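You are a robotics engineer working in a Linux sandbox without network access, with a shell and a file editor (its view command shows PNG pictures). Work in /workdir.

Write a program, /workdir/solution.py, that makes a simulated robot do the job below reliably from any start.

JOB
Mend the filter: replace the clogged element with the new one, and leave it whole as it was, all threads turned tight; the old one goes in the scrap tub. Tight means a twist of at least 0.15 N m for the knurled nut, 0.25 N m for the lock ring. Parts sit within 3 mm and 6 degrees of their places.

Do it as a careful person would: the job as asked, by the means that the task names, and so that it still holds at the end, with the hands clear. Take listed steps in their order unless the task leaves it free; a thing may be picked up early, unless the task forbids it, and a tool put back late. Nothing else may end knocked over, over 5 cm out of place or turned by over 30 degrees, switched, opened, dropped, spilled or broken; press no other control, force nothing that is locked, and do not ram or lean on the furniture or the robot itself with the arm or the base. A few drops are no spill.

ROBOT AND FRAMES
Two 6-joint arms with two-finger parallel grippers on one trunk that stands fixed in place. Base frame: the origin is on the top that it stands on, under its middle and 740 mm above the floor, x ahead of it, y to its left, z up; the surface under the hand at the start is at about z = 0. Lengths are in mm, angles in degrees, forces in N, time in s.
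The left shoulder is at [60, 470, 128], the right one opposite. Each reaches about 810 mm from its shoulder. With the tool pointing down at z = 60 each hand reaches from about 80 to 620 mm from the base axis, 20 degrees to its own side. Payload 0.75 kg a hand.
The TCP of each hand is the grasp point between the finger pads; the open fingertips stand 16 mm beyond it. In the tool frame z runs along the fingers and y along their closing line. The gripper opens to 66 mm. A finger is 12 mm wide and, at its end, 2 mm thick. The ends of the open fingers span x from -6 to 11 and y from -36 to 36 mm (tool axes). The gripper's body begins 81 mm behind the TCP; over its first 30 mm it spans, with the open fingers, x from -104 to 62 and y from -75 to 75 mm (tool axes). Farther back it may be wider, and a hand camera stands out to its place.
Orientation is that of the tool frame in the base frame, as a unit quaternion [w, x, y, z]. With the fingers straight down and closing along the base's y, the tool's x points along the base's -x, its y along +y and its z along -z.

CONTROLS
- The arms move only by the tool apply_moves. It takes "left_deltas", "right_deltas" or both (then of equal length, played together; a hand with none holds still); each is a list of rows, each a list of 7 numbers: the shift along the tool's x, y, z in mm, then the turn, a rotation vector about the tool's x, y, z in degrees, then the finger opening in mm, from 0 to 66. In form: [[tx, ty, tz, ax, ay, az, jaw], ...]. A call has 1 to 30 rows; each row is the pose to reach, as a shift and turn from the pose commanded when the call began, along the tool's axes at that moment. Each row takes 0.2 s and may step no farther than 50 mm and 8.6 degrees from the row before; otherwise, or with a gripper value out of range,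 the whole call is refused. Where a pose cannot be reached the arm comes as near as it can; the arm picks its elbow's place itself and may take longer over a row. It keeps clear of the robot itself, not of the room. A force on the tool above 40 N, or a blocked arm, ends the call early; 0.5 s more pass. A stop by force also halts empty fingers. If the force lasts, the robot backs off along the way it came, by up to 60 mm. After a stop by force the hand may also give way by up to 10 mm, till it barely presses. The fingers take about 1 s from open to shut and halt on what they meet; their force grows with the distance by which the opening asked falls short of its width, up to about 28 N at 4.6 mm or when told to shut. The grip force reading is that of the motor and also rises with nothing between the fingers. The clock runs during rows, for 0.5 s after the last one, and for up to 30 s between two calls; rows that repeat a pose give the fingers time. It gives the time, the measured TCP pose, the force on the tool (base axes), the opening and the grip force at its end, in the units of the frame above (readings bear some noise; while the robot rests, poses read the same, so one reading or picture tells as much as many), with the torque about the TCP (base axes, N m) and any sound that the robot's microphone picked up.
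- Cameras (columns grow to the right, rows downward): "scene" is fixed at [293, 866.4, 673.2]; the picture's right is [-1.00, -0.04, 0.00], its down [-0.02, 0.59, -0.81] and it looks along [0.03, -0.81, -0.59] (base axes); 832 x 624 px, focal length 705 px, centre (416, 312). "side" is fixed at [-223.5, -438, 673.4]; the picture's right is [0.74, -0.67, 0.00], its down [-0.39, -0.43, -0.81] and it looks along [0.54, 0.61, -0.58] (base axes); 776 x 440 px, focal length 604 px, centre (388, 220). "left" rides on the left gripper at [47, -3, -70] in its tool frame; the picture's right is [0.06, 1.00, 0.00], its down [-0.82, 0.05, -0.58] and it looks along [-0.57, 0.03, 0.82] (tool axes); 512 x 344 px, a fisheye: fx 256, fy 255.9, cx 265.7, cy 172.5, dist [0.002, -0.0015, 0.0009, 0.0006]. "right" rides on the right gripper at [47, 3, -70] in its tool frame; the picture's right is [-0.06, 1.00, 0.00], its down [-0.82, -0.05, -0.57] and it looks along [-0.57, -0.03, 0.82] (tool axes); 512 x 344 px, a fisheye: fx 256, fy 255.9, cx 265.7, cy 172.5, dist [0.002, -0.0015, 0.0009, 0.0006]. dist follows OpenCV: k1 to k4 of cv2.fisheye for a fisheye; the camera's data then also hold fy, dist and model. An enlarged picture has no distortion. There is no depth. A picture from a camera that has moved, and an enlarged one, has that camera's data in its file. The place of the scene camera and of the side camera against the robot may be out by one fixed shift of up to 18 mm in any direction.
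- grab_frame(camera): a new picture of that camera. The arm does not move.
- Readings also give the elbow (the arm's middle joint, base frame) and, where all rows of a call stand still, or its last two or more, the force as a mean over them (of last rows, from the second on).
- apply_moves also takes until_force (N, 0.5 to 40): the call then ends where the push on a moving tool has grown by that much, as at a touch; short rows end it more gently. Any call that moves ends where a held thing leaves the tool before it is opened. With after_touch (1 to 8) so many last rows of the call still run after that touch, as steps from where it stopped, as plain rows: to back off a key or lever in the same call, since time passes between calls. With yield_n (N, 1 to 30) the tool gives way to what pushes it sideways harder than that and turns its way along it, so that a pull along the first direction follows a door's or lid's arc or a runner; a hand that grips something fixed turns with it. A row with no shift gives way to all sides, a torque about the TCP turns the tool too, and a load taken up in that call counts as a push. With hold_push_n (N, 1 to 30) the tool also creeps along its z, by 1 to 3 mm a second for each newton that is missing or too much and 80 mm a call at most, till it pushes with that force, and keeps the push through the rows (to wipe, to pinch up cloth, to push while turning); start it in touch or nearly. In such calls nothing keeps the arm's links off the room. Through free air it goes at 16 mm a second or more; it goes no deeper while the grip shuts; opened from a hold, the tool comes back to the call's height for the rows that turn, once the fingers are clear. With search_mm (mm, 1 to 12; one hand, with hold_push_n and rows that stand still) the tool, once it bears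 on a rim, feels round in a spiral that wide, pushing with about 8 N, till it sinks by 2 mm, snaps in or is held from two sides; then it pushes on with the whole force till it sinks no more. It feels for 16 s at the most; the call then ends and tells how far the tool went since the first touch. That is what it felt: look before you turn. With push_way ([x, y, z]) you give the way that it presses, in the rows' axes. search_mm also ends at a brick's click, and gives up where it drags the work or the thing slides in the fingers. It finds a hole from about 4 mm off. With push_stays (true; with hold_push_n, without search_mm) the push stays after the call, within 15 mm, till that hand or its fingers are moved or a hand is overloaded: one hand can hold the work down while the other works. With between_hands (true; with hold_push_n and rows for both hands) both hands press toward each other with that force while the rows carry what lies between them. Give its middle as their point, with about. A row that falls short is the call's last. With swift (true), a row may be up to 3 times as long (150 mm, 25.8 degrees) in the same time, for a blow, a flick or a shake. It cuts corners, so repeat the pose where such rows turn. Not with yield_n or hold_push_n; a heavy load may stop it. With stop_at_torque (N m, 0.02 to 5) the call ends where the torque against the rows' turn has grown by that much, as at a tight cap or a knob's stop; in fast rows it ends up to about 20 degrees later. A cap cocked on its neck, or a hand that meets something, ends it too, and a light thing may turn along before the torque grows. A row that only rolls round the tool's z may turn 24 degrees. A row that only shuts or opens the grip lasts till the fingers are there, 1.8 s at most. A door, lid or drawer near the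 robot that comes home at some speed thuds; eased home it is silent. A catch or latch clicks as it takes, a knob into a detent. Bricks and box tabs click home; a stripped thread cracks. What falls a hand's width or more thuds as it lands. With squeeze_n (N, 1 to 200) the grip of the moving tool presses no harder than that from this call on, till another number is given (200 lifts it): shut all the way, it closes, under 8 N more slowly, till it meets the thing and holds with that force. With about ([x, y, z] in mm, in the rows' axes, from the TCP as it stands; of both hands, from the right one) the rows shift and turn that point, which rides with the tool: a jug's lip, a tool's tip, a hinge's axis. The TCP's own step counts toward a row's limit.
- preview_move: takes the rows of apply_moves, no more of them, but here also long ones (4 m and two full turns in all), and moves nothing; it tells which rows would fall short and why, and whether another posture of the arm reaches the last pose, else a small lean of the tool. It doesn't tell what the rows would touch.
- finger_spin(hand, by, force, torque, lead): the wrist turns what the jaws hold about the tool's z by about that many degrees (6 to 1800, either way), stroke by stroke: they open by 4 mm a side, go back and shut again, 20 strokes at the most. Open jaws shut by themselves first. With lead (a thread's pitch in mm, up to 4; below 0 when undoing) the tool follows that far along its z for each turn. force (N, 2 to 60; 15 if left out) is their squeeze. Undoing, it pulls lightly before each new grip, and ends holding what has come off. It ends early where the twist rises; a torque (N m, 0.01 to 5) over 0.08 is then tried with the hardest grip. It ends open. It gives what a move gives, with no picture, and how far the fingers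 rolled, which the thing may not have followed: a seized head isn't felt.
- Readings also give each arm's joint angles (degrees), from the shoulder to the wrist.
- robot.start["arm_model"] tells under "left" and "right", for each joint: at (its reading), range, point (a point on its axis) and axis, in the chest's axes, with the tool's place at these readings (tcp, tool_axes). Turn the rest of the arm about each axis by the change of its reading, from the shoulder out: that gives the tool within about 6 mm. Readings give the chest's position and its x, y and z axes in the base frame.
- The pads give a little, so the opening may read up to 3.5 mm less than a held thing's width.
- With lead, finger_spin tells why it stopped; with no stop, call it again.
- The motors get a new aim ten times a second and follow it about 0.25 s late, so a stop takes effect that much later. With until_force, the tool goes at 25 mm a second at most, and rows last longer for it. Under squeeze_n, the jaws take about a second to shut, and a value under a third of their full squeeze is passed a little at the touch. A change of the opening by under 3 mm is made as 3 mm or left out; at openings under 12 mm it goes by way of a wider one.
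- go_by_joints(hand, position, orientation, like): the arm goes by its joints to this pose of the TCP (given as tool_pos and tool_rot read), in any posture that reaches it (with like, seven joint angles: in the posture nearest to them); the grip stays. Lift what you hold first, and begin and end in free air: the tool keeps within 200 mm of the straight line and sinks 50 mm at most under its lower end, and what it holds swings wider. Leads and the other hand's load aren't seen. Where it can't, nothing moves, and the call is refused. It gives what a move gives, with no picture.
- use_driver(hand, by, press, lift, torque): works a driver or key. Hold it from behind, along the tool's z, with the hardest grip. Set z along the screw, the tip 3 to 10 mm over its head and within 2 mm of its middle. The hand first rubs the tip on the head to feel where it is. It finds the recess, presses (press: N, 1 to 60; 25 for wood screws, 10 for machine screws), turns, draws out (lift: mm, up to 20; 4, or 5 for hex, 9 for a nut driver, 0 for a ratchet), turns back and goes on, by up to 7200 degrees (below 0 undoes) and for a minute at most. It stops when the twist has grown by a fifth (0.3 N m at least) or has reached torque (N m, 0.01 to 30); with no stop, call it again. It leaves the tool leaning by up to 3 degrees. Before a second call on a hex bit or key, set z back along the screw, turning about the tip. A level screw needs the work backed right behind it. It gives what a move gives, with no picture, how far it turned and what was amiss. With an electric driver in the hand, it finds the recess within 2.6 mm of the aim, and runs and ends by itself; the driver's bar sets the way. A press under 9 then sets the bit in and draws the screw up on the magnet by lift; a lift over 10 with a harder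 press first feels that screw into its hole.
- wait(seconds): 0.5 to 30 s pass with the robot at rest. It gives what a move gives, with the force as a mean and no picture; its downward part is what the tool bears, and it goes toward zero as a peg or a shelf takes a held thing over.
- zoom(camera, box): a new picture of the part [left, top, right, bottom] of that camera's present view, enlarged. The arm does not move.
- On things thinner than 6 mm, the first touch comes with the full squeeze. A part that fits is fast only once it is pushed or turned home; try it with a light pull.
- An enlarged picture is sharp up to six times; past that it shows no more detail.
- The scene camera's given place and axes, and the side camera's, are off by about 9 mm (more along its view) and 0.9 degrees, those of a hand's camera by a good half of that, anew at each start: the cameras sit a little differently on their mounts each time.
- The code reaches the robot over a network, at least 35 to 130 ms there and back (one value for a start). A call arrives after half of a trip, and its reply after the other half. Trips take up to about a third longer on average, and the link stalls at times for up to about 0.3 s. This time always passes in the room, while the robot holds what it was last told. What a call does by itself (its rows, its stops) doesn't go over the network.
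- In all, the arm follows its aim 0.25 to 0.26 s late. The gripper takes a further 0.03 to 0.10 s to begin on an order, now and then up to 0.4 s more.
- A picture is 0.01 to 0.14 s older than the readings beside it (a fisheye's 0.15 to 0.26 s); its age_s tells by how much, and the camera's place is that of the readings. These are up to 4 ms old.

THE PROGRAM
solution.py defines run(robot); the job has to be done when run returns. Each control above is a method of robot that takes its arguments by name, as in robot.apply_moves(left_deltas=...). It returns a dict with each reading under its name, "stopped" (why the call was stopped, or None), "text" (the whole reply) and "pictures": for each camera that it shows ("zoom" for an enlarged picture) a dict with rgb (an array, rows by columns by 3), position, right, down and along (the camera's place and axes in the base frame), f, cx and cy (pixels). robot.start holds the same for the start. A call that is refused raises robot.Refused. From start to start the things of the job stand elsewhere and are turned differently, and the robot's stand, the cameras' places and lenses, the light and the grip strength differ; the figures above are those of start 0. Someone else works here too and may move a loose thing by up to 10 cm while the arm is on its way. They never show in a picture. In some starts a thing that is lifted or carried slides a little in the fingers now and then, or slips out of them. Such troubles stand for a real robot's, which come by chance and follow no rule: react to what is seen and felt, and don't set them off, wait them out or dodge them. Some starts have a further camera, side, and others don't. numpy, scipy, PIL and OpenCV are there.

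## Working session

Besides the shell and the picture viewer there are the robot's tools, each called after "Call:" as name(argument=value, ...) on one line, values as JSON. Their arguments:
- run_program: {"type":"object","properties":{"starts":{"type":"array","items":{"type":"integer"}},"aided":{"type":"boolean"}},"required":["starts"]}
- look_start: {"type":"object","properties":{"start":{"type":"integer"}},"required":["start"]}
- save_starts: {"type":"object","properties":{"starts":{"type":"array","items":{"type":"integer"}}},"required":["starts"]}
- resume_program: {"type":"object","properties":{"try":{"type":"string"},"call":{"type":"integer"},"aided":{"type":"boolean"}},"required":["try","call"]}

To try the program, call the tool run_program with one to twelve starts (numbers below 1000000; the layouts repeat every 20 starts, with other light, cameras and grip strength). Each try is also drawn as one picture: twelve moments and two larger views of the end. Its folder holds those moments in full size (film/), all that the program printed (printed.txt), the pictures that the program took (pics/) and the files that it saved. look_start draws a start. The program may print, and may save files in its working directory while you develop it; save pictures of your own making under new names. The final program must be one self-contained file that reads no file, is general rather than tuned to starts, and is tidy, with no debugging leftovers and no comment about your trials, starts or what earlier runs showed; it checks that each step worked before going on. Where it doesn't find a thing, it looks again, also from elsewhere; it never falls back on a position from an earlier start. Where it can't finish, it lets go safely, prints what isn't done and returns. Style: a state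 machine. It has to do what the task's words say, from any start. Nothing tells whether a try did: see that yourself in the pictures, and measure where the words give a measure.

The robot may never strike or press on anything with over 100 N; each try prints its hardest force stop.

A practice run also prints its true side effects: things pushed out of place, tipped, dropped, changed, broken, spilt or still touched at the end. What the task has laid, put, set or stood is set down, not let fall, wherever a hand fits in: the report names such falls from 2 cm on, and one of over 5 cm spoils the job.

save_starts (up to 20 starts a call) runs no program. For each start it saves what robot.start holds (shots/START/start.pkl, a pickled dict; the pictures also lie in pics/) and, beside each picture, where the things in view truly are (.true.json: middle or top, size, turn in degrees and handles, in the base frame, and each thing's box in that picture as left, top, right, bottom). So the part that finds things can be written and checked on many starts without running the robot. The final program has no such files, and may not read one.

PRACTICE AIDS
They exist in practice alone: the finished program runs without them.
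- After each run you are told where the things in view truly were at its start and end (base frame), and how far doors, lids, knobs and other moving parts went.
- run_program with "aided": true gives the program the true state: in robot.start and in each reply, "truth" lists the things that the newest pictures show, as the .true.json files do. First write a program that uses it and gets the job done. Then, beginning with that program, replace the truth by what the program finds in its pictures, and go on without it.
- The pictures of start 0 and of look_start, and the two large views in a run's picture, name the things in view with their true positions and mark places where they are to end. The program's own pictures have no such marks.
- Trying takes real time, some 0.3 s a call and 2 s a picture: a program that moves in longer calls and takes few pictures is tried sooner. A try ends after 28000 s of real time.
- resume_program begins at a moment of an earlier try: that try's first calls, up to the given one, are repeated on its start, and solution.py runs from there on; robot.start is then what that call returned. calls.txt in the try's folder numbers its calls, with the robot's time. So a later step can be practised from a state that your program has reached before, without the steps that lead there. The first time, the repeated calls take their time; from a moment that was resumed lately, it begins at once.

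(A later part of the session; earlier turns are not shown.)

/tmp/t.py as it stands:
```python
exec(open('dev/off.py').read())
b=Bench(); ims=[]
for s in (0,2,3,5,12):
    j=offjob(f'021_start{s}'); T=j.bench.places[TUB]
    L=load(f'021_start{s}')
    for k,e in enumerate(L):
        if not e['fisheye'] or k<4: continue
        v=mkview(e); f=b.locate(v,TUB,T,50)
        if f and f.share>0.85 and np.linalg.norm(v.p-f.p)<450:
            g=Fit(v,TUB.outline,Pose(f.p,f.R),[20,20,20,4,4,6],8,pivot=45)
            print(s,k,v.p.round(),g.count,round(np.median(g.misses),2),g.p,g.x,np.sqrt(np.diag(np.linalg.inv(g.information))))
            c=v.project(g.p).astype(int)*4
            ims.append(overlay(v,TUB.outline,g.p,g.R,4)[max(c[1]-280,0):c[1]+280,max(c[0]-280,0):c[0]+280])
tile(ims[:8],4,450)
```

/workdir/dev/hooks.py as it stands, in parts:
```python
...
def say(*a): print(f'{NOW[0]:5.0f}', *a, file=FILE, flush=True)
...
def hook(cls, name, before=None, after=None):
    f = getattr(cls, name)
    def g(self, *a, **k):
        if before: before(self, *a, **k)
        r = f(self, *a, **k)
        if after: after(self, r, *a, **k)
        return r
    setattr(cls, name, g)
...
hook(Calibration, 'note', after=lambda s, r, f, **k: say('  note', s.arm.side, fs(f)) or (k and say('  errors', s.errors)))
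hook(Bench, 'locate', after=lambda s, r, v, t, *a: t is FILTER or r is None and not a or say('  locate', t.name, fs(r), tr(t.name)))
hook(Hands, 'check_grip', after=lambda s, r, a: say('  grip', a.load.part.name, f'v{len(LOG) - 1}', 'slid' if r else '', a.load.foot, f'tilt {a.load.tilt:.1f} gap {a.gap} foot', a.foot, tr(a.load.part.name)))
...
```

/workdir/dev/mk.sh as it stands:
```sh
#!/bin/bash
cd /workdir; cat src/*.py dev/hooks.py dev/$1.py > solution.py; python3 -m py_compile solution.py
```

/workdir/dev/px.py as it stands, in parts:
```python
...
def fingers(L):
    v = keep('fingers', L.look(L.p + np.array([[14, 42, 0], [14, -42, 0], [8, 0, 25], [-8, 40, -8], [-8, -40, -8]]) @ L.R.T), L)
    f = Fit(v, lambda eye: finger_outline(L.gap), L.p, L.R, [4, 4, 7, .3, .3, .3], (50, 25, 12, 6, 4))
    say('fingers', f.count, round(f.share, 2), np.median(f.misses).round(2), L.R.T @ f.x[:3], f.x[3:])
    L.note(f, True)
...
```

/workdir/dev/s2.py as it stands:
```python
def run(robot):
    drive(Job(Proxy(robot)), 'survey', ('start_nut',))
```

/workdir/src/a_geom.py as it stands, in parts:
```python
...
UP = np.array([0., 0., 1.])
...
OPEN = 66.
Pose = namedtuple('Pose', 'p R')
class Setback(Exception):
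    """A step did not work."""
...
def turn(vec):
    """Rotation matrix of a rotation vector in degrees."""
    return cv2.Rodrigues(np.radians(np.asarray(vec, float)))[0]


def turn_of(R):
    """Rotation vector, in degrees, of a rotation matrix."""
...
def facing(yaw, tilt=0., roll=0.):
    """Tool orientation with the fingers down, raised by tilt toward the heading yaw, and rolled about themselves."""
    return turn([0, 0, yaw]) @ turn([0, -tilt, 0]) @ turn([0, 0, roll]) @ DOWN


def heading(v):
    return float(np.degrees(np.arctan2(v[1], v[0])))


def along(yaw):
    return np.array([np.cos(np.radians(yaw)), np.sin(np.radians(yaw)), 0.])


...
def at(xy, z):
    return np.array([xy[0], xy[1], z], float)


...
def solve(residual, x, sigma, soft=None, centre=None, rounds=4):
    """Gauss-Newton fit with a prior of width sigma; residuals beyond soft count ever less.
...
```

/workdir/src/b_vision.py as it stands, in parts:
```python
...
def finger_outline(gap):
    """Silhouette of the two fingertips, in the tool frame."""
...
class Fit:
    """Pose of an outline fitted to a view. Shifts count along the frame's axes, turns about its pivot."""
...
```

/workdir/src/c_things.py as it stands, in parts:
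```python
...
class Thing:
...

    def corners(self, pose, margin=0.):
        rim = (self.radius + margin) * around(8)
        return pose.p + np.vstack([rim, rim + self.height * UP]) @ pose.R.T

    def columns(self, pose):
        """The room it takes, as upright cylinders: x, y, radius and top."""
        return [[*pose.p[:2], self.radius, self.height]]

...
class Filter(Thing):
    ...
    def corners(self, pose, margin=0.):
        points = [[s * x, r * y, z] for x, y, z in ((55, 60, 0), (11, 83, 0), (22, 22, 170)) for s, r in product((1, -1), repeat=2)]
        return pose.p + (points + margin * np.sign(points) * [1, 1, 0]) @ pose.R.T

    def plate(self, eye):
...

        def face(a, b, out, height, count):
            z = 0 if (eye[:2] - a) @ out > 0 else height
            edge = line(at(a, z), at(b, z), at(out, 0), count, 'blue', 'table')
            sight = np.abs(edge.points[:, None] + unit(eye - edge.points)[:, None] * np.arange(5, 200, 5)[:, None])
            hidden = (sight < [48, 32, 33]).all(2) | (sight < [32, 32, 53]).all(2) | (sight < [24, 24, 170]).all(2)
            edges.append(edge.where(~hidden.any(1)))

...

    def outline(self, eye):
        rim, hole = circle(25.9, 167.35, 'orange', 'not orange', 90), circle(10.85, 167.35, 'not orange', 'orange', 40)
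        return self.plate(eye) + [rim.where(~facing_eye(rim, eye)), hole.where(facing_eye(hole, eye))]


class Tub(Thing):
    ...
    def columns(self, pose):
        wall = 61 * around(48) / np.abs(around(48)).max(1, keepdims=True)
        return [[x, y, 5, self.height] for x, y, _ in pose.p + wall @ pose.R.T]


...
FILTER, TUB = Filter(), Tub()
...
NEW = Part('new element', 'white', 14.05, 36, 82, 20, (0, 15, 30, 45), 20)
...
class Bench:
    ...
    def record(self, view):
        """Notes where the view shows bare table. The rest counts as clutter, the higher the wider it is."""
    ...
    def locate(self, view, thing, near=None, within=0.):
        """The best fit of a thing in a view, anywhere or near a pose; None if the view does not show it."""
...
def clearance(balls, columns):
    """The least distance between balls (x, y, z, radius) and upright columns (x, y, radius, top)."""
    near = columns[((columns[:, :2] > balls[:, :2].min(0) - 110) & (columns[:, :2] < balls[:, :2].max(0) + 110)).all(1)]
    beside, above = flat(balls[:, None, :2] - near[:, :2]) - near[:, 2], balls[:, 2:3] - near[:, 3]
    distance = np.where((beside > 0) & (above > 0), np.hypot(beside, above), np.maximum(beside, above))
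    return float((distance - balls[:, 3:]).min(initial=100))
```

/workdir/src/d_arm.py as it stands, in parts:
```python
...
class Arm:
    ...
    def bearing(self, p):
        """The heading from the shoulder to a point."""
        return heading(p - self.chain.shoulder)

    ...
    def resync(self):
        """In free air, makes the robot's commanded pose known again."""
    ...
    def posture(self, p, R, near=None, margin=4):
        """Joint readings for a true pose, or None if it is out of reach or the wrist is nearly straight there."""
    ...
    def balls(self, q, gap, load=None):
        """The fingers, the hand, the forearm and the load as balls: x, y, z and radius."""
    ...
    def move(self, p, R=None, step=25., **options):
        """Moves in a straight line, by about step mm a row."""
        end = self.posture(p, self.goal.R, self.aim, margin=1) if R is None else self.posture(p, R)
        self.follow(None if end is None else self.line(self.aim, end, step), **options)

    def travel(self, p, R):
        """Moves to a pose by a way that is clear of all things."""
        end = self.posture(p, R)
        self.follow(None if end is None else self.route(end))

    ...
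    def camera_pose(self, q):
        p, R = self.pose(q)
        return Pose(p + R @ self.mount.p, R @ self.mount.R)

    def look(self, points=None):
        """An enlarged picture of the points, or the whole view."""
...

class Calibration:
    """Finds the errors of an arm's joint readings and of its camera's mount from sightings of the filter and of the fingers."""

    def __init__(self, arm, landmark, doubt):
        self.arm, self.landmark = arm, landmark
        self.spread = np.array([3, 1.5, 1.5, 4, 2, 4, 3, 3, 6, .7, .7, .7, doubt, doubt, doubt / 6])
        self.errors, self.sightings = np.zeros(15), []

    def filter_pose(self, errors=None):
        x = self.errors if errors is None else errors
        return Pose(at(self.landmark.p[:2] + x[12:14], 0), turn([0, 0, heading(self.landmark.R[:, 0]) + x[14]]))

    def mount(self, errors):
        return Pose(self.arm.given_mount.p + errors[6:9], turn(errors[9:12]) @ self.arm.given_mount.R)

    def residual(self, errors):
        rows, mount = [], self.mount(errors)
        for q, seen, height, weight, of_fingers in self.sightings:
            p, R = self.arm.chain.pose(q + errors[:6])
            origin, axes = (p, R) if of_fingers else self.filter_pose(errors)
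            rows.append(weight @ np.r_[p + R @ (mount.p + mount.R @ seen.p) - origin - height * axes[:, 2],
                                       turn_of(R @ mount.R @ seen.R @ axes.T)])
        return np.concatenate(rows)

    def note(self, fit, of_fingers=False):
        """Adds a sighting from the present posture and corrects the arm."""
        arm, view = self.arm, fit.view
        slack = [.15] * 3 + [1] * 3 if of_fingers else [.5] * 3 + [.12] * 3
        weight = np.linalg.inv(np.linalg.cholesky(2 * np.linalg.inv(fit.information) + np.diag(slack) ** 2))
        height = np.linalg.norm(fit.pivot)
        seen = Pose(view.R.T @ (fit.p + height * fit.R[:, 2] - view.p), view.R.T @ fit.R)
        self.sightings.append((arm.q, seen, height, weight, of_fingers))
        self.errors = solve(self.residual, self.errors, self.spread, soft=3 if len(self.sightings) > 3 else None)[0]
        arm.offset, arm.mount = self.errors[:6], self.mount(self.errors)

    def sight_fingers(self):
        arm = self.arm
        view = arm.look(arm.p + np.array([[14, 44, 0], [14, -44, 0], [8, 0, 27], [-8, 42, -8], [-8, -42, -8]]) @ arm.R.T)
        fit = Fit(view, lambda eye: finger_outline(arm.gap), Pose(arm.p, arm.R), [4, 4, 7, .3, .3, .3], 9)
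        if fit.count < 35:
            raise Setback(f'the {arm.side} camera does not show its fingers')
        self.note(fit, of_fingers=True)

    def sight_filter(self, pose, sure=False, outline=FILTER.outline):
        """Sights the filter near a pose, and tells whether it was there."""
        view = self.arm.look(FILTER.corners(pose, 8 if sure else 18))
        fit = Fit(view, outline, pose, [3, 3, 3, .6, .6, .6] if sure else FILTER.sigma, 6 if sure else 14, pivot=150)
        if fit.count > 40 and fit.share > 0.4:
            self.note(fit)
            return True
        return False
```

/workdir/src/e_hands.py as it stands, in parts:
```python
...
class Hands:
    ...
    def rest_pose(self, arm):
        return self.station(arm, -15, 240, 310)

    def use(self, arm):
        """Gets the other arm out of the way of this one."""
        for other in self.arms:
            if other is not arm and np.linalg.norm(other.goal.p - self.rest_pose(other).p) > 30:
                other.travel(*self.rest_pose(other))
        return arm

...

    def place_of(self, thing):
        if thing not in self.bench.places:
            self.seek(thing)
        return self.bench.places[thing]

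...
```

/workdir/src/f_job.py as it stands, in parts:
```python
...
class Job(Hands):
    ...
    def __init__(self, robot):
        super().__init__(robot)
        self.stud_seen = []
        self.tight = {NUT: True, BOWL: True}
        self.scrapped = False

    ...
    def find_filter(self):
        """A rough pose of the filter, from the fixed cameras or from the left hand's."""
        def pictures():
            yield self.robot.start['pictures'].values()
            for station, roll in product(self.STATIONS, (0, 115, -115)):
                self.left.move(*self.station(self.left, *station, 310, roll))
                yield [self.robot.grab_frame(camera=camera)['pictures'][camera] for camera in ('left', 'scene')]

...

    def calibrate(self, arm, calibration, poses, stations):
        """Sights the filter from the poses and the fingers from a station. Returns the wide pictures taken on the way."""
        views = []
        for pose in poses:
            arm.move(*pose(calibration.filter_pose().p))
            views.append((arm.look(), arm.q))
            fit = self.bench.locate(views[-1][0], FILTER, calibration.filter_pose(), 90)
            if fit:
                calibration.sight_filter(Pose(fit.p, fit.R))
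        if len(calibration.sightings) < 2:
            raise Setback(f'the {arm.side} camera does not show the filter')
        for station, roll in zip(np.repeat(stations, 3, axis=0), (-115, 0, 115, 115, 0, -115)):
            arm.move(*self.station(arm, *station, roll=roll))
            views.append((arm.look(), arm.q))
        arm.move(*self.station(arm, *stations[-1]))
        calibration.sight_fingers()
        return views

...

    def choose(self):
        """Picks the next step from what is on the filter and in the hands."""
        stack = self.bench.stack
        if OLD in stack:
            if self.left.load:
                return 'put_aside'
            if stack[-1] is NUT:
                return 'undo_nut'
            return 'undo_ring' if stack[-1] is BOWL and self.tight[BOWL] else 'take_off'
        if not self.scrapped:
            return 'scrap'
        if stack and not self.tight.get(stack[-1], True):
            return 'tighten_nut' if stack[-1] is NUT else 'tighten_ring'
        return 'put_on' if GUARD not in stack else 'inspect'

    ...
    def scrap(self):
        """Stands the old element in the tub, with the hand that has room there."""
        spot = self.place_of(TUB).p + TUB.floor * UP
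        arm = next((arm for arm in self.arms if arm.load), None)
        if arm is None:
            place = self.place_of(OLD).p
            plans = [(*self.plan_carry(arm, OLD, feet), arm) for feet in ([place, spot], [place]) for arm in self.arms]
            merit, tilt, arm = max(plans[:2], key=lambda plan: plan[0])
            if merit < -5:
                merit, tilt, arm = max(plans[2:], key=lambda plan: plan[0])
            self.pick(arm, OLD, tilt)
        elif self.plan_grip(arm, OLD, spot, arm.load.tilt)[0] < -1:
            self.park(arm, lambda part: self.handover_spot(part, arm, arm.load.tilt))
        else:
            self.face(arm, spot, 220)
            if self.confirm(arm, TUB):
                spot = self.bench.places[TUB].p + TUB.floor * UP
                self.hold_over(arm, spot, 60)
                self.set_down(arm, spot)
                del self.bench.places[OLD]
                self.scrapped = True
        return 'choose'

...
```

View /tmp/m.png

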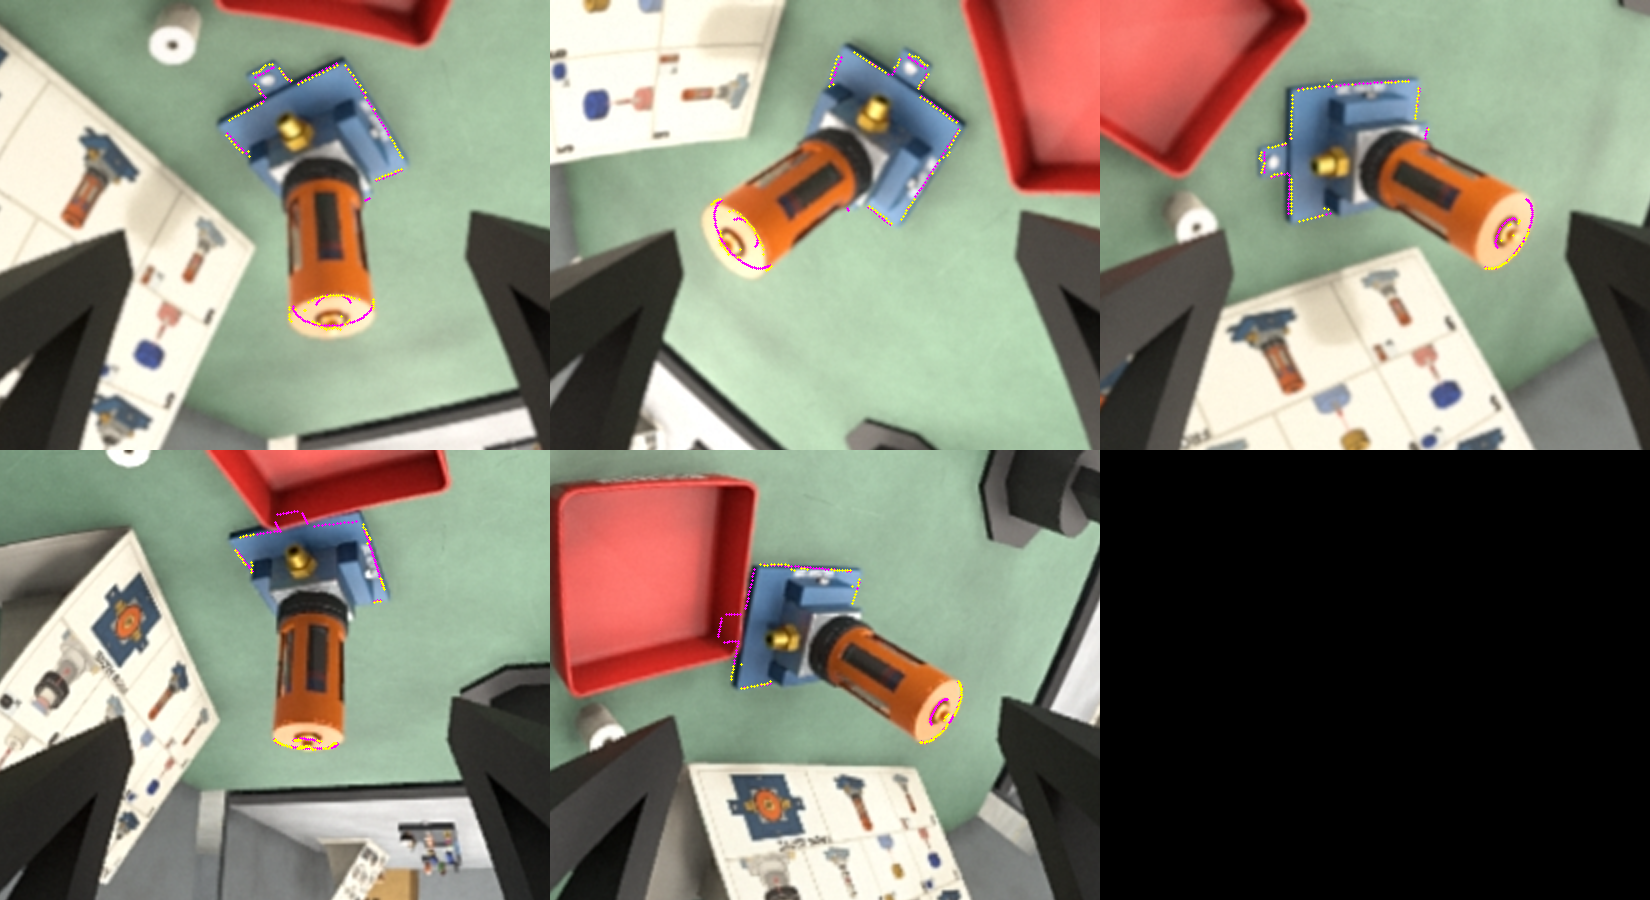

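```bash
cd /workdir; sed -i 's/f=b.locate(v,TUB,T,50)/f=j.bench.locate(v,TUB,T,50)/' /tmp/t.py; python3 /tmp/t.py
```

```text
0 26 [ 330. -277.  351.] 70 0.31 [ 346.73 -179.16    1.43] [-0.49 -1.34  1.41  1.53 -1.29  0.02] [0.37 0.95 0.58 1.34 1.33 0.32]
2 20 [ 180. -187.  327.] 44 0.08 [ 213.82 -106.58   -6.58] [ 2.61  1.7  -6.58 -0.17 -0.57 -0.13] [2.32 2.18 2.19 3.34 2.27 0.52]
2 22 [165. -88. 363.] 60 0.1 [ 223.78 -101.32    2.53] [-1.74  1.59  2.42 -2.58 -3.08  0.06] [0.4  0.6  1.06 1.56 1.34 0.31]
2 23 [ 188. -165.  363.] 77 0.09 [ 217.31 -106.57   -0.87] [-0.02  0.32 -0.88 -0.75 -0.58 -0.04] [0.25 0.22 0.76 1.1  0.8  0.23]
2 24 [ 250. -110.  363.] 55 0.11 [ 225.5  -111.12   -0.96] [-0.48  1.01 -1.04 -3.18 -1.14  0.48] [0.3  0.94 1.07 2.85 1.37 0.51]
2 26 [ 335. -284.  362.] 52 0.06 [ 216.52 -102.09   -5.69] [-0.64  4.16 -5.71 -1.41  0.5  -0.11] [0.91 1.91 3.98 1.27 2.86 0.94]
3 4 [321. 132. 316.] 80 0.04 [297.04 -88.26  -0.41] [-0.2  -1.01 -0.44  1.91 -0.7   0.03] [0.22 0.37 0.59 0.43 0.59 0.28]
5 21 [170. -75. 343.] 40 0.1 [209.   -16.6    0.01] [ 0.02  0.    0.01 -0.02 -0.   -0.04] [ 7.04  0.25 18.79  1.5   3.93  0.37]
12 22 [169. -80. 354.] 46 0.06 [200.9  -55.86   0.04] [ 0.09  0.1   0.04 -0.47  0.47 -0.07] [0.58 0.52 2.42 1.8  2.8  0.4 ]
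12 24 [ 253. -118.  354.] 71 0.12 [202.04 -58.04  -3.97] [-1.66  1.01 -3.97 -0.38 -0.7   0.44] [0.8  0.38 0.71 0.86 1.33 0.27]
```

View /tmp/m.png

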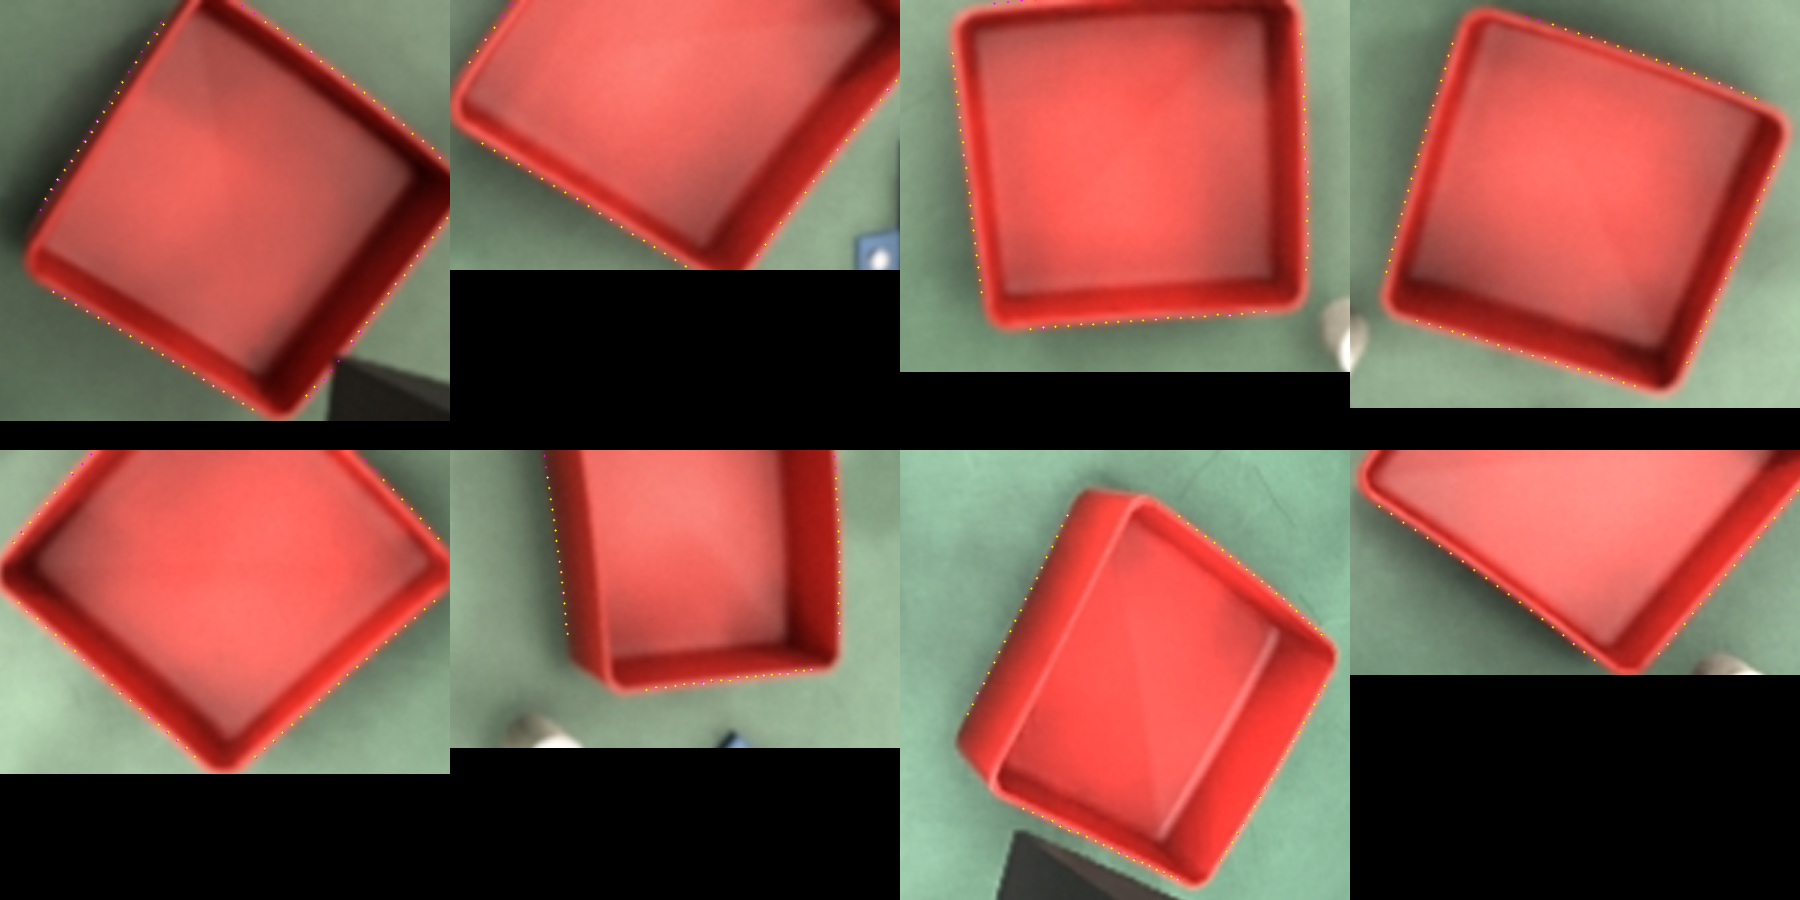

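```bash
cd /workdir; python3 - <<'E'
s=open('src/d_arm.py').read()
a=s.index("class Calibration")
s=s[:a]+'''class Calibration:
    """Finds the errors of an arm's joint readings and of its camera's mount from sightings of a landmark and of the fingers."""

    def __init__(self, arm, thing, guess, doubt):
        self.arm, self.thing, self.guess = arm, thing, guess
        self.spread = np.array([3, 1.5, 1.5, 4, 2, 4, 3, 3, 6, .7, .7, .7, doubt, doubt, 4])
        self.errors, self.sightings = np.zeros(15), []

    def landmark(self, errors=None):
        x = self.errors if errors is None else errors
        return Pose(at(self.guess.p[:2] + x[12:14], 0), turn([0, 0, heading(self.guess.R[:, 0]) + x[14]]))

    def mount(self, errors):
        return Pose(self.arm.given_mount.p + errors[6:9], turn(errors[9:12]) @ self.arm.given_mount.R)

    def residual(self, errors):
        rows, mount = [], self.mount(errors)
        for q, seen, height, weight, of_fingers in self.sightings:
            p, R = self.arm.chain.pose(q + errors[:6])
            origin, axes = (p, R) if of_fingers else self.landmark(errors)
            rows.append(weight @ np.r_[p + R @ (mount.p + mount.R @ seen.p) - origin - height * axes[:, 2],
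                                       turn_of(R @ mount.R @ seen.R @ axes.T)])
        return np.concatenate(rows)

    def note(self, fit, of_fingers=False):
        """Adds a sighting from the present posture and corrects the arm."""
        arm, view = self.arm, fit.view
        slack = [.15] * 3 + [1] * 3 if of_fingers else [.5] * 3 + [.12] * 3
        weight = np.linalg.inv(np.linalg.cholesky(2 * np.linalg.inv(fit.information) + np.diag(slack) ** 2))
        height = np.linalg.norm(fit.pivot)
        seen = Pose(view.R.T @ (fit.p + height * fit.R[:, 2] - view.p), view.R.T @ fit.R)
        self.sightings.append((arm.q, seen, height, weight, of_fingers))
        self.errors = solve(self.residual, self.errors, self.spread, soft=3 if len(self.sightings) > 3 else None)[0]
        arm.offset, arm.mount = self.errors[:6], self.mount(self.errors)

    def sight_fingers(self):
        arm = self.arm
        view = arm.look(arm.p + np.array([[14, 44, 0], [14, -44, 0], [8, 0, 27], [-8, 42, -8], [-8, -42, -8]]) @ arm.R.T)
        fit = Fit(view, lambda eye: finger_outline(arm.gap), Pose(arm.p, arm.R), [4, 4, 7, .3, .3, .3], 9)
        if fit.count < 35:
            raise Setback(f'the {arm.side} camera does not show its fingers')
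        self.note(fit, of_fingers=True)

    def sight(self, pose=None, outline=None):
        """Sights the landmark, near a rough pose or where the sightings so far put it."""
        sigma, doubt = ([20, 20, 20, 4, 4, 6], 14) if pose else ([3, 3, 3, .6, .6, .6], 6)
        pose = pose or self.landmark()
        view = self.arm.look(self.thing.corners(pose, doubt + 3))
        fit = Fit(view, outline or self.thing.outline, pose, sigma, doubt, pivot=0.85 * self.thing.height)
        if fit.count > 40 and fit.share > 0.4:
            self.note(fit)

    def check(self, count):
        if len(self.sightings) < count or np.percentile(np.abs(self.residual(self.errors)), 85) > 4:
            raise Setback(f'the sightings of the {self.thing.name} do not agree')
'''
open('src/d_arm.py','w').write(s)

s=open('src/c_things.py').read()
s=s.replace('''    def outline(self, eye):
        faces = [(65''','''    def corners(self, pose, margin=0.):
        rim = (65 + margin) * self.square[2::4]
        return pose.p + np.vstack([rim, rim + self.height * UP]) @ pose.R.T

    def outline(self, eye):
        faces = [(65''')
open('src/c_things.py','w').write(s)

s=open('src/e_hands.py').read()
a=s.index("    def face("); b=s.index("    def place_of")
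s=s[:a]+'''    def viewpoint(self, arm, point, distance, roll=0.):
        """A pose from which the camera sees a point between the fingers, as steeply as the arm can."""
        for tilt in (0, 10, 20, 30, 45, 60):
            R = facing(arm.bearing(point), tilt, roll)
            p = point - R @ [-0.12 * distance, 0, distance]
            q = arm.posture(p, R)
            if q is not None and clearance(arm.balls(q, OPEN, arm.load), self.bench.columns()) > 20:
                return Pose(p, R)
        raise Setback(f'the {arm.side} camera cannot be brought there')

'''+s[b:]
open('src/e_hands.py','w').write(s)

s=open('src/f_job.py').read()
s=s.replace("self.face(arm, spot, 220)","self.use(arm).travel(*self.viewpoint(arm, spot, 220))")
s=s.replace("        self.stud_seen = []\n","        self.views, self.stud_seen = [], []\n")
a=s.index("    def calibrate("); b=s.index("    def choose(")
s=s[:a]+'''    def glance(self, arm):
        """Takes a wide picture for the map."""
        self.views.append((arm, arm.q, arm.look()))
        return self.views[-1][2]

    def sight(self, calibration):
        fit = self.bench.locate(self.glance(calibration.arm), calibration.thing, calibration.landmark(), 90)
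        if fit:
            calibration.sight(Pose(fit.p, fit.R))

    def draw_map(self):
        """Finds the loose things and the bare table in the wide pictures."""
        for arm, q, view in self.views:
            view.p, view.R = arm.camera_pose(q)
        views = [view for _, _, view in self.views]
        for thing in (TUB, NEW):
            fits = [fit for fit in (self.bench.locate(view, thing) for view in views) if fit]
            if fits:
                best = max(fits, key=lambda fit: fit.count * fit.share / np.linalg.norm(fit.p - fit.view.p))
                self.bench.places[thing] = Pose(best.p, best.R)
        self.bench.bare[:] = False
        for view in views:
            self.bench.record(view)

    def gauge_left(self):
        """Measures the left arm's errors, and the filter's place, from the poses that the work will need."""
        arm = self.left
        for each in self.arms:
            each.resync()
        self.right.move(*self.rest_pose(self.right))
        calibration = Calibration(arm, FILTER, self.find_filter(), 30)

        def go(back, z, tilt, roll=0, swing=0):
            centre = calibration.landmark().p
            yaw = arm.bearing(centre) + swing
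            arm.move(at(centre - back * along(yaw), z), facing(yaw, tilt, roll))

        for pose in ((40, 280, 8), (0, 245, 4, 110), (0, 245, 4, -110)):
            go(*pose)
            self.sight(calibration)
        calibration.check(2)
        go(110, 230, 0)
        calibration.sight_fingers()
        calibration.sight()
        go(75, 100, 45, swing=25)
        calibration.sight(outline=FILTER.plate)
        go(110, 230, 0)
        go(0, 230, 0)
        calibration.sight()
        calibration.check(6)
        self.bench.filter = calibration.landmark()
        return 'survey'

    def survey(self):
        for arm, stations in ((self.left, self.STATIONS[:2]), (self.right, self.STATIONS[2:])):
            for station, roll in zip(np.repeat(stations, 3, axis=0), (-115, 0, 115, 115, 0, -115)):
                arm.move(*self.station(arm, *station, roll=roll))
                self.glance(arm)
            if arm is self.left:
                arm.move(*self.rest_pose(arm))
        self.draw_map()
        return 'gauge_right'

    def gauge_right(self):
        """Measures the right arm's errors on the tub."""
        arm = self.right
        calibration = Calibration(arm, TUB, self.place_of(TUB), 15)
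        for distance, roll in ((250, -100), (250, 100), (230, 0), (170, 0)):
            self.use(arm).travel(*self.viewpoint(arm, at(calibration.landmark().p, TUB.height), distance, roll))
            self.sight(calibration)
        arm.travel(*self.rest_pose(arm))
        calibration.sight_fingers()
        calibration.check(4)
        self.draw_map()
        self.views.clear()
        return 'choose'

'''+s[b:]
open('src/f_job.py','w').write(s)
s=open('dev/hooks.py').read()
s=s.replace("after=lambda s, r, v, t, *a: t is FILTER or r is None and not a or say(","after=lambda s, r, v, t, *a: t is FILTER or r is None and not a or sys._getframe(2).f_code.co_name == '<genexpr>' or say(")
s+='''hook(Calibration, 'check', before=lambda s, n: say('  check', len(s.sightings), np.percentile(np.abs(s.residual(s.errors)), [50, 85, 100]), s.errors))
'''
open('dev/hooks.py','w').write(s)
E
sed -i "s/'survey'/'gauge_left'/" dev/s2.py; dev/mk.sh s2
```

```text
(no output)
```

Call:
run_program(starts=[0,2,3,5,8,12], aided=true)

```text
start 0: the program ran to its end; ended at 832 s after 476 calls; force stops 0; side effects: filter clogged is still touched; picture: runs/022_start0/film.png
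truly, at the start (base frame, mm): swirl vane middle [320.0, 150.0, 76.0], turned -90.0 degrees; new element middle [428.0, -16.0, 18.0], turned 24.0 degrees; end seal middle [320.0, 150.0, 122.0], turned -90.0 degrees; baffle disc middle [320.0, 150.0, 133.0], turned -90.0 degrees; clear filter bowl middle [320.0, 150.0, 120.0], turned -90.0 degrees; knurled nut middle [320.0, 150.0, 145.0], turned -90.0 degrees; lock ring middle [320.0, 150.0, 64.0], turned -90.0 degrees; bowl guard middle [320.0, 150.0, 121.0], turned -90.0 degrees; clogged element middle [320.0, 150.0, 100.0], turned -90.0 degrees; scrap tub top [350.0, -180.0, 4.0], turned -90.0 degrees; scrap tub middle [350.0, -180.0, 23.0], turned -90.0 degrees; leaflet middle [584.0, 282.0, 133.0], turned -106.0 degrees
truly, at the end (base frame, mm): swirl vane middle [320.0, 150.0, 76.0], turned -90.0 degrees; new element middle [428.0, -16.0, 18.0], turned 24.0 degrees; end seal middle [125.0, 256.0, 5.0], turned -112.0 degrees; baffle disc middle [186.0, 211.0, 6.0], turned -106.0 degrees; clear filter bowl middle [306.0, 392.0, 56.0], turned -55.0 degrees; knurled nut middle [184.0, 287.0, 7.0], turned 1.0 degrees; lock ring middle [306.0, 392.0, 10.0], turned -35.0 degrees; bowl guard middle [319.0, 542.0, 46.0], turned -22.0 degrees; clogged element middle [199.0, -93.0, 43.0], turned -110.0 degrees; scrap tub top [350.0, -180.0, 4.0], turned -90.0 degrees; scrap tub middle [350.0, -180.0, 23.0], turned -90.0 degrees; leaflet middle [584.0, 282.0, 133.0], turned -106.0 degrees
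FAILED in scrap Setback('the clogged element is not in the hand')

start 2: the program ran to its end; ended at 821 s after 487 calls; force stops 0; side effects: filter element is still touched; picture: runs/022_start2/film.png
truly, at the start (base frame, mm): swirl vane middle [320.0, 50.0, 76.0], turned -90.0 degrees; new element middle [342.0, -95.0, 18.0], turned -78.0 degrees; baffle disc middle [320.0, 50.0, 133.0], turned -90.0 degrees; clear filter bowl middle [320.0, 50.0, 120.0], turned -90.0 degrees; knurled nut middle [320.0, 50.0, 145.0], turned -90.0 degrees; lock ring middle [320.0, 50.0, 64.0], turned -90.0 degrees; bowl guard middle [320.0, 50.0, 121.0], turned -90.0 degrees; clogged element middle [320.0, 50.0, 100.0], turned -90.0 degrees; scrap tub top [212.0, -105.0, 4.0], turned 136.0 degrees; scrap tub middle [212.0, -105.0, 23.0], turned 136.0 degrees; leaflet middle [534.0, -73.0, 133.0], turned -91.0 degrees
truly, at the end (base frame, mm): swirl vane middle [320.0, 50.0, 76.0], turned -90.0 degrees; new element middle [343.0, -99.0, 50.0], turned -78.0 degrees; end seal middle [189.0, 271.0, 5.0], turned -86.0 degrees; baffle disc middle [160.0, 180.0, 6.0], turned -102.0 degrees; clear filter bowl middle [311.0, 391.0, 56.0], turned -50.0 degrees; knurled nut middle [220.0, 211.0, 7.0], turned -29.0 degrees; lock ring middle [311.0, 391.0, 10.0], turned -28.0 degrees; bowl guard middle [308.0, 541.0, 46.0], turned -18.0 degrees; clogged element middle [213.0, -107.0, 22.0], turned -111.0 degrees; scrap tub top [213.0, -107.0, 4.0], turned 136.0 degrees; scrap tub middle [213.0, -107.0, 23.0], turned 136.0 degrees; leaflet middle [534.0, -73.0, 133.0], turned -91.0 degrees
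FAILED in put_on Setback('the left arm finds no way')

start 3: the program ran to its end; ended at 760 s after 439 calls; force stops 0; side effects: filter clogged is still touched; picture: runs/022_start3/film.png
truly, at the start (base frame, mm): swirl vane middle [270.0, 100.0, 76.0], turned -90.0 degrees; new element middle [158.0, 20.0, 18.0], turned 154.0 degrees; baffle disc middle [270.0, 100.0, 133.0], turned -90.0 degrees; clear filter bowl middle [270.0, 100.0, 120.0], turned -90.0 degrees; knurled nut middle [270.0, 100.0, 145.0], turned -90.0 degrees; lock ring middle [270.0, 100.0, 64.0], turned -90.0 degrees; bowl guard middle [270.0, 100.0, 121.0], turned -90.0 degrees; clogged element middle [270.0, 100.0, 100.0], turned -90.0 degrees; scrap tub top [290.0, -96.0, 4.0], turned -95.0 degrees; leaflet middle [561.0, 122.0, 133.0], turned -70.0 degrees; scrap tub middle [290.0, -96.0, 23.0], turned -95.0 degrees; air hose parcel middle [620.0, -430.0, 45.0], turned -85.0 degrees
truly, at the end (base frame, mm): swirl vane middle [271.0, 100.0, 76.0], turned -90.0 degrees; new element middle [158.0, 20.0, 18.0], turned 154.0 degrees; end seal middle [131.0, 156.0, 5.0], turned -99.0 degrees; clear filter bowl middle [291.0, 378.0, 56.0], turned -51.0 degrees; knurled nut middle [180.0, 261.0, 7.0], turned -63.0 degrees; lock ring middle [290.0, 377.0, 10.0], turned -32.0 degrees; bowl guard middle [323.0, 528.0, 46.0], turned -16.0 degrees; clogged element middle [269.0, -36.0, 203.0], turned -90.0 degrees; scrap tub top [290.0, -96.0, 4.0], turned -95.0 degrees; scrap tub middle [290.0, -96.0, 23.0], turned -95.0 degrees; leaflet middle [561.0, 122.0, 133.0], turned -70.0 degrees; air hose parcel middle [620.0, -430.0, 45.0], turned -85.0 degrees
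FAILED in scrap Setback('the left arm finds no way')

start 5: the program ran to its end; ended at 563 s after 305 calls; force stops 0; side effects: none; picture: runs/022_start5/film.png
truly, at the start (base frame, mm): swirl vane middle [270.0, 150.0, 76.0], turned -90.0 degrees; new element middle [329.0, -39.0, 18.0], turned -111.0 degrees; end seal middle [270.0, 150.0, 122.0], turned -90.0 degrees; baffle disc middle [270.0, 150.0, 133.0], turned -90.0 degrees; clear filter bowl middle [270.0, 150.0, 120.0], turned -90.0 degrees; knurled nut middle [270.0, 150.0, 145.0], turned -90.0 degrees; lock ring middle [270.0, 150.0, 64.0], turned -90.0 degrees; bowl guard middle [270.0, 150.0, 121.0], turned -90.0 degrees; clogged element middle [270.0, 150.0, 100.0], turned -90.0 degrees; scrap tub top [214.0, -9.0, 4.0], turned -86.0 degrees; leaflet middle [549.0, 222.0, 133.0], turned -107.0 degrees; scrap tub middle [214.0, -9.0, 23.0], turned -86.0 degrees; air hose parcel middle [620.0, -380.0, 45.0], turned -85.0 degrees
truly, at the end (base frame, mm): swirl vane middle [270.0, 150.0, 76.0], turned -90.0 degrees; new element middle [329.0, -39.0, 18.0], turned -111.0 degrees; end seal middle [270.0, 150.0, 123.0], turned -90.0 degrees; baffle disc middle [270.0, 150.0, 133.0], turned -90.0 degrees; clear filter bowl middle [306.0, 390.0, 56.0], turned -49.0 degrees; knurled nut middle [270.0, 150.0, 150.0], turned -109.0 degrees; lock ring middle [306.0, 390.0, 10.0], turned -27.0 degrees; bowl guard middle [308.0, 540.0, 46.0], turned -19.0 degrees; clogged element middle [270.0, 150.0, 100.0], turned -90.0 degrees; scrap tub top [214.0, -9.0, 4.0], turned -86.0 degrees; scrap tub middle [214.0, -9.0, 23.0], turned -86.0 degrees; leaflet middle [549.0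, 222.0, 133.0], turned -107.0 degrees; air hose parcel middle [620.0, -380.0, 45.0], turned -85.0 degrees
FAILED in undo_nut Setback('stopped in row 7 (left hand): the held thing left the tool; the commanded pose is now the measured one')

start 8: the program ran to its end; ended at 236 s after 132 calls; force stops 0; side effects: none; picture: runs/022_start8/film.png
truly, at the start (base frame, mm): swirl vane middle [320.0, 50.0, 76.0], turned -90.0 degrees; new element middle [267.0, -33.0, 18.0], turned 105.0 degrees; clear filter bowl middle [320.0, 50.0, 120.0], turned -90.0 degrees; knurled nut middle [320.0, 50.0, 145.0], turned -90.0 degrees; lock ring middle [320.0, 50.0, 64.0], turned -90.0 degrees; bowl guard middle [320.0, 50.0, 121.0], turned -90.0 degrees; clogged element middle [320.0, 50.0, 100.0], turned -90.0 degrees; scrap tub top [388.0, -167.0, 4.0], turned -151.0 degrees; scrap tub middle [388.0, -167.0, 23.0], turned -151.0 degrees; leaflet middle [634.0, 45.0, 133.0], turned -94.0 degrees
truly, at the end (base frame, mm): swirl vane middle [320.0, 50.0, 76.0], turned -90.0 degrees; new element middle [267.0, -33.0, 18.0], turned 105.0 degrees; end seal middle [320.0, 50.0, 122.0], turned -90.0 degrees; baffle disc middle [320.0, 50.0, 133.0], turned -90.0 degrees; clear filter bowl middle [320.0, 50.0, 120.0], turned -90.0 degrees; knurled nut middle [320.0, 50.0, 145.0], turned -90.0 degrees; lock ring middle [320.0, 50.0, 64.0], turned -90.0 degrees; bowl guard middle [329.0, 541.0, 46.0], turned -18.0 degrees; clogged element middle [320.0, 50.0, 100.0], turned -90.0 degrees; scrap tub top [388.0, -167.0, 4.0], turned -151.0 degrees; scrap tub middle [388.0, -167.0, 23.0], turned -151.0 degrees; leaflet middle [634.0, 45.0, 133.0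], turned -94.0 degrees
FAILED in undo_ring Setback('the left arm finds no way')

start 12: the program ran to its end; ended at 962 s after 577 calls; force stops 0; side effects: filter nut is still touched; picture: runs/022_start12/film.png
truly, at the start (base frame, mm): swirl vane middle [270.0, 100.0, 76.0], turned -90.0 degrees; new element middle [370.0, 173.0, 18.0], turned 83.0 degrees; clear filter bowl middle [270.0, 100.0, 120.0], turned -90.0 degrees; knurled nut middle [270.0, 100.0, 145.0], turned -90.0 degrees; lock ring middle [270.0, 100.0, 64.0], turned -90.0 degrees; bowl guard middle [270.0, 100.0, 121.0], turned -90.0 degrees; clogged element middle [270.0, 100.0, 100.0], turned -90.0 degrees; scrap tub top [201.0, -57.0, 4.0], turned 154.0 degrees; scrap tub middle [201.0, -57.0, 23.0], turned 154.0 degrees; leaflet middle [566.0, 185.0, 133.0], turned -75.0 degrees
truly, at the end (base frame, mm): swirl vane middle [270.0, 100.0, 76.0], turned -90.0 degrees; new element middle [270.0, 99.0, 100.0], turned 82.0 degrees; end seal middle [270.0, 100.0, 123.0], turned -84.0 degrees; baffle disc middle [270.0, 99.0, 133.0], turned -85.0 degrees; clear filter bowl middle [304.0, 388.0, 56.0], turned -50.0 degrees; knurled nut middle [270.0, 100.0, 151.0], turned 144.0 degrees; lock ring middle [305.0, 388.0, 10.0], turned -27.0 degrees; bowl guard middle [319.0, 539.0, 46.0], turned -15.0 degrees; clogged element middle [201.0, -58.0, 22.0], turned -103.0 degrees; scrap tub top [201.0, -57.0, 4.0], turned 154.0 degrees; scrap tub middle [201.0, -57.0, 23.0], turned 154.0 degrees; leaflet middle [566.0, 185.0, 133.0], turned -75.0 degrees; air hose parcel middle [620.0, -430.0, 45.0], turned -85.0 degrees
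```

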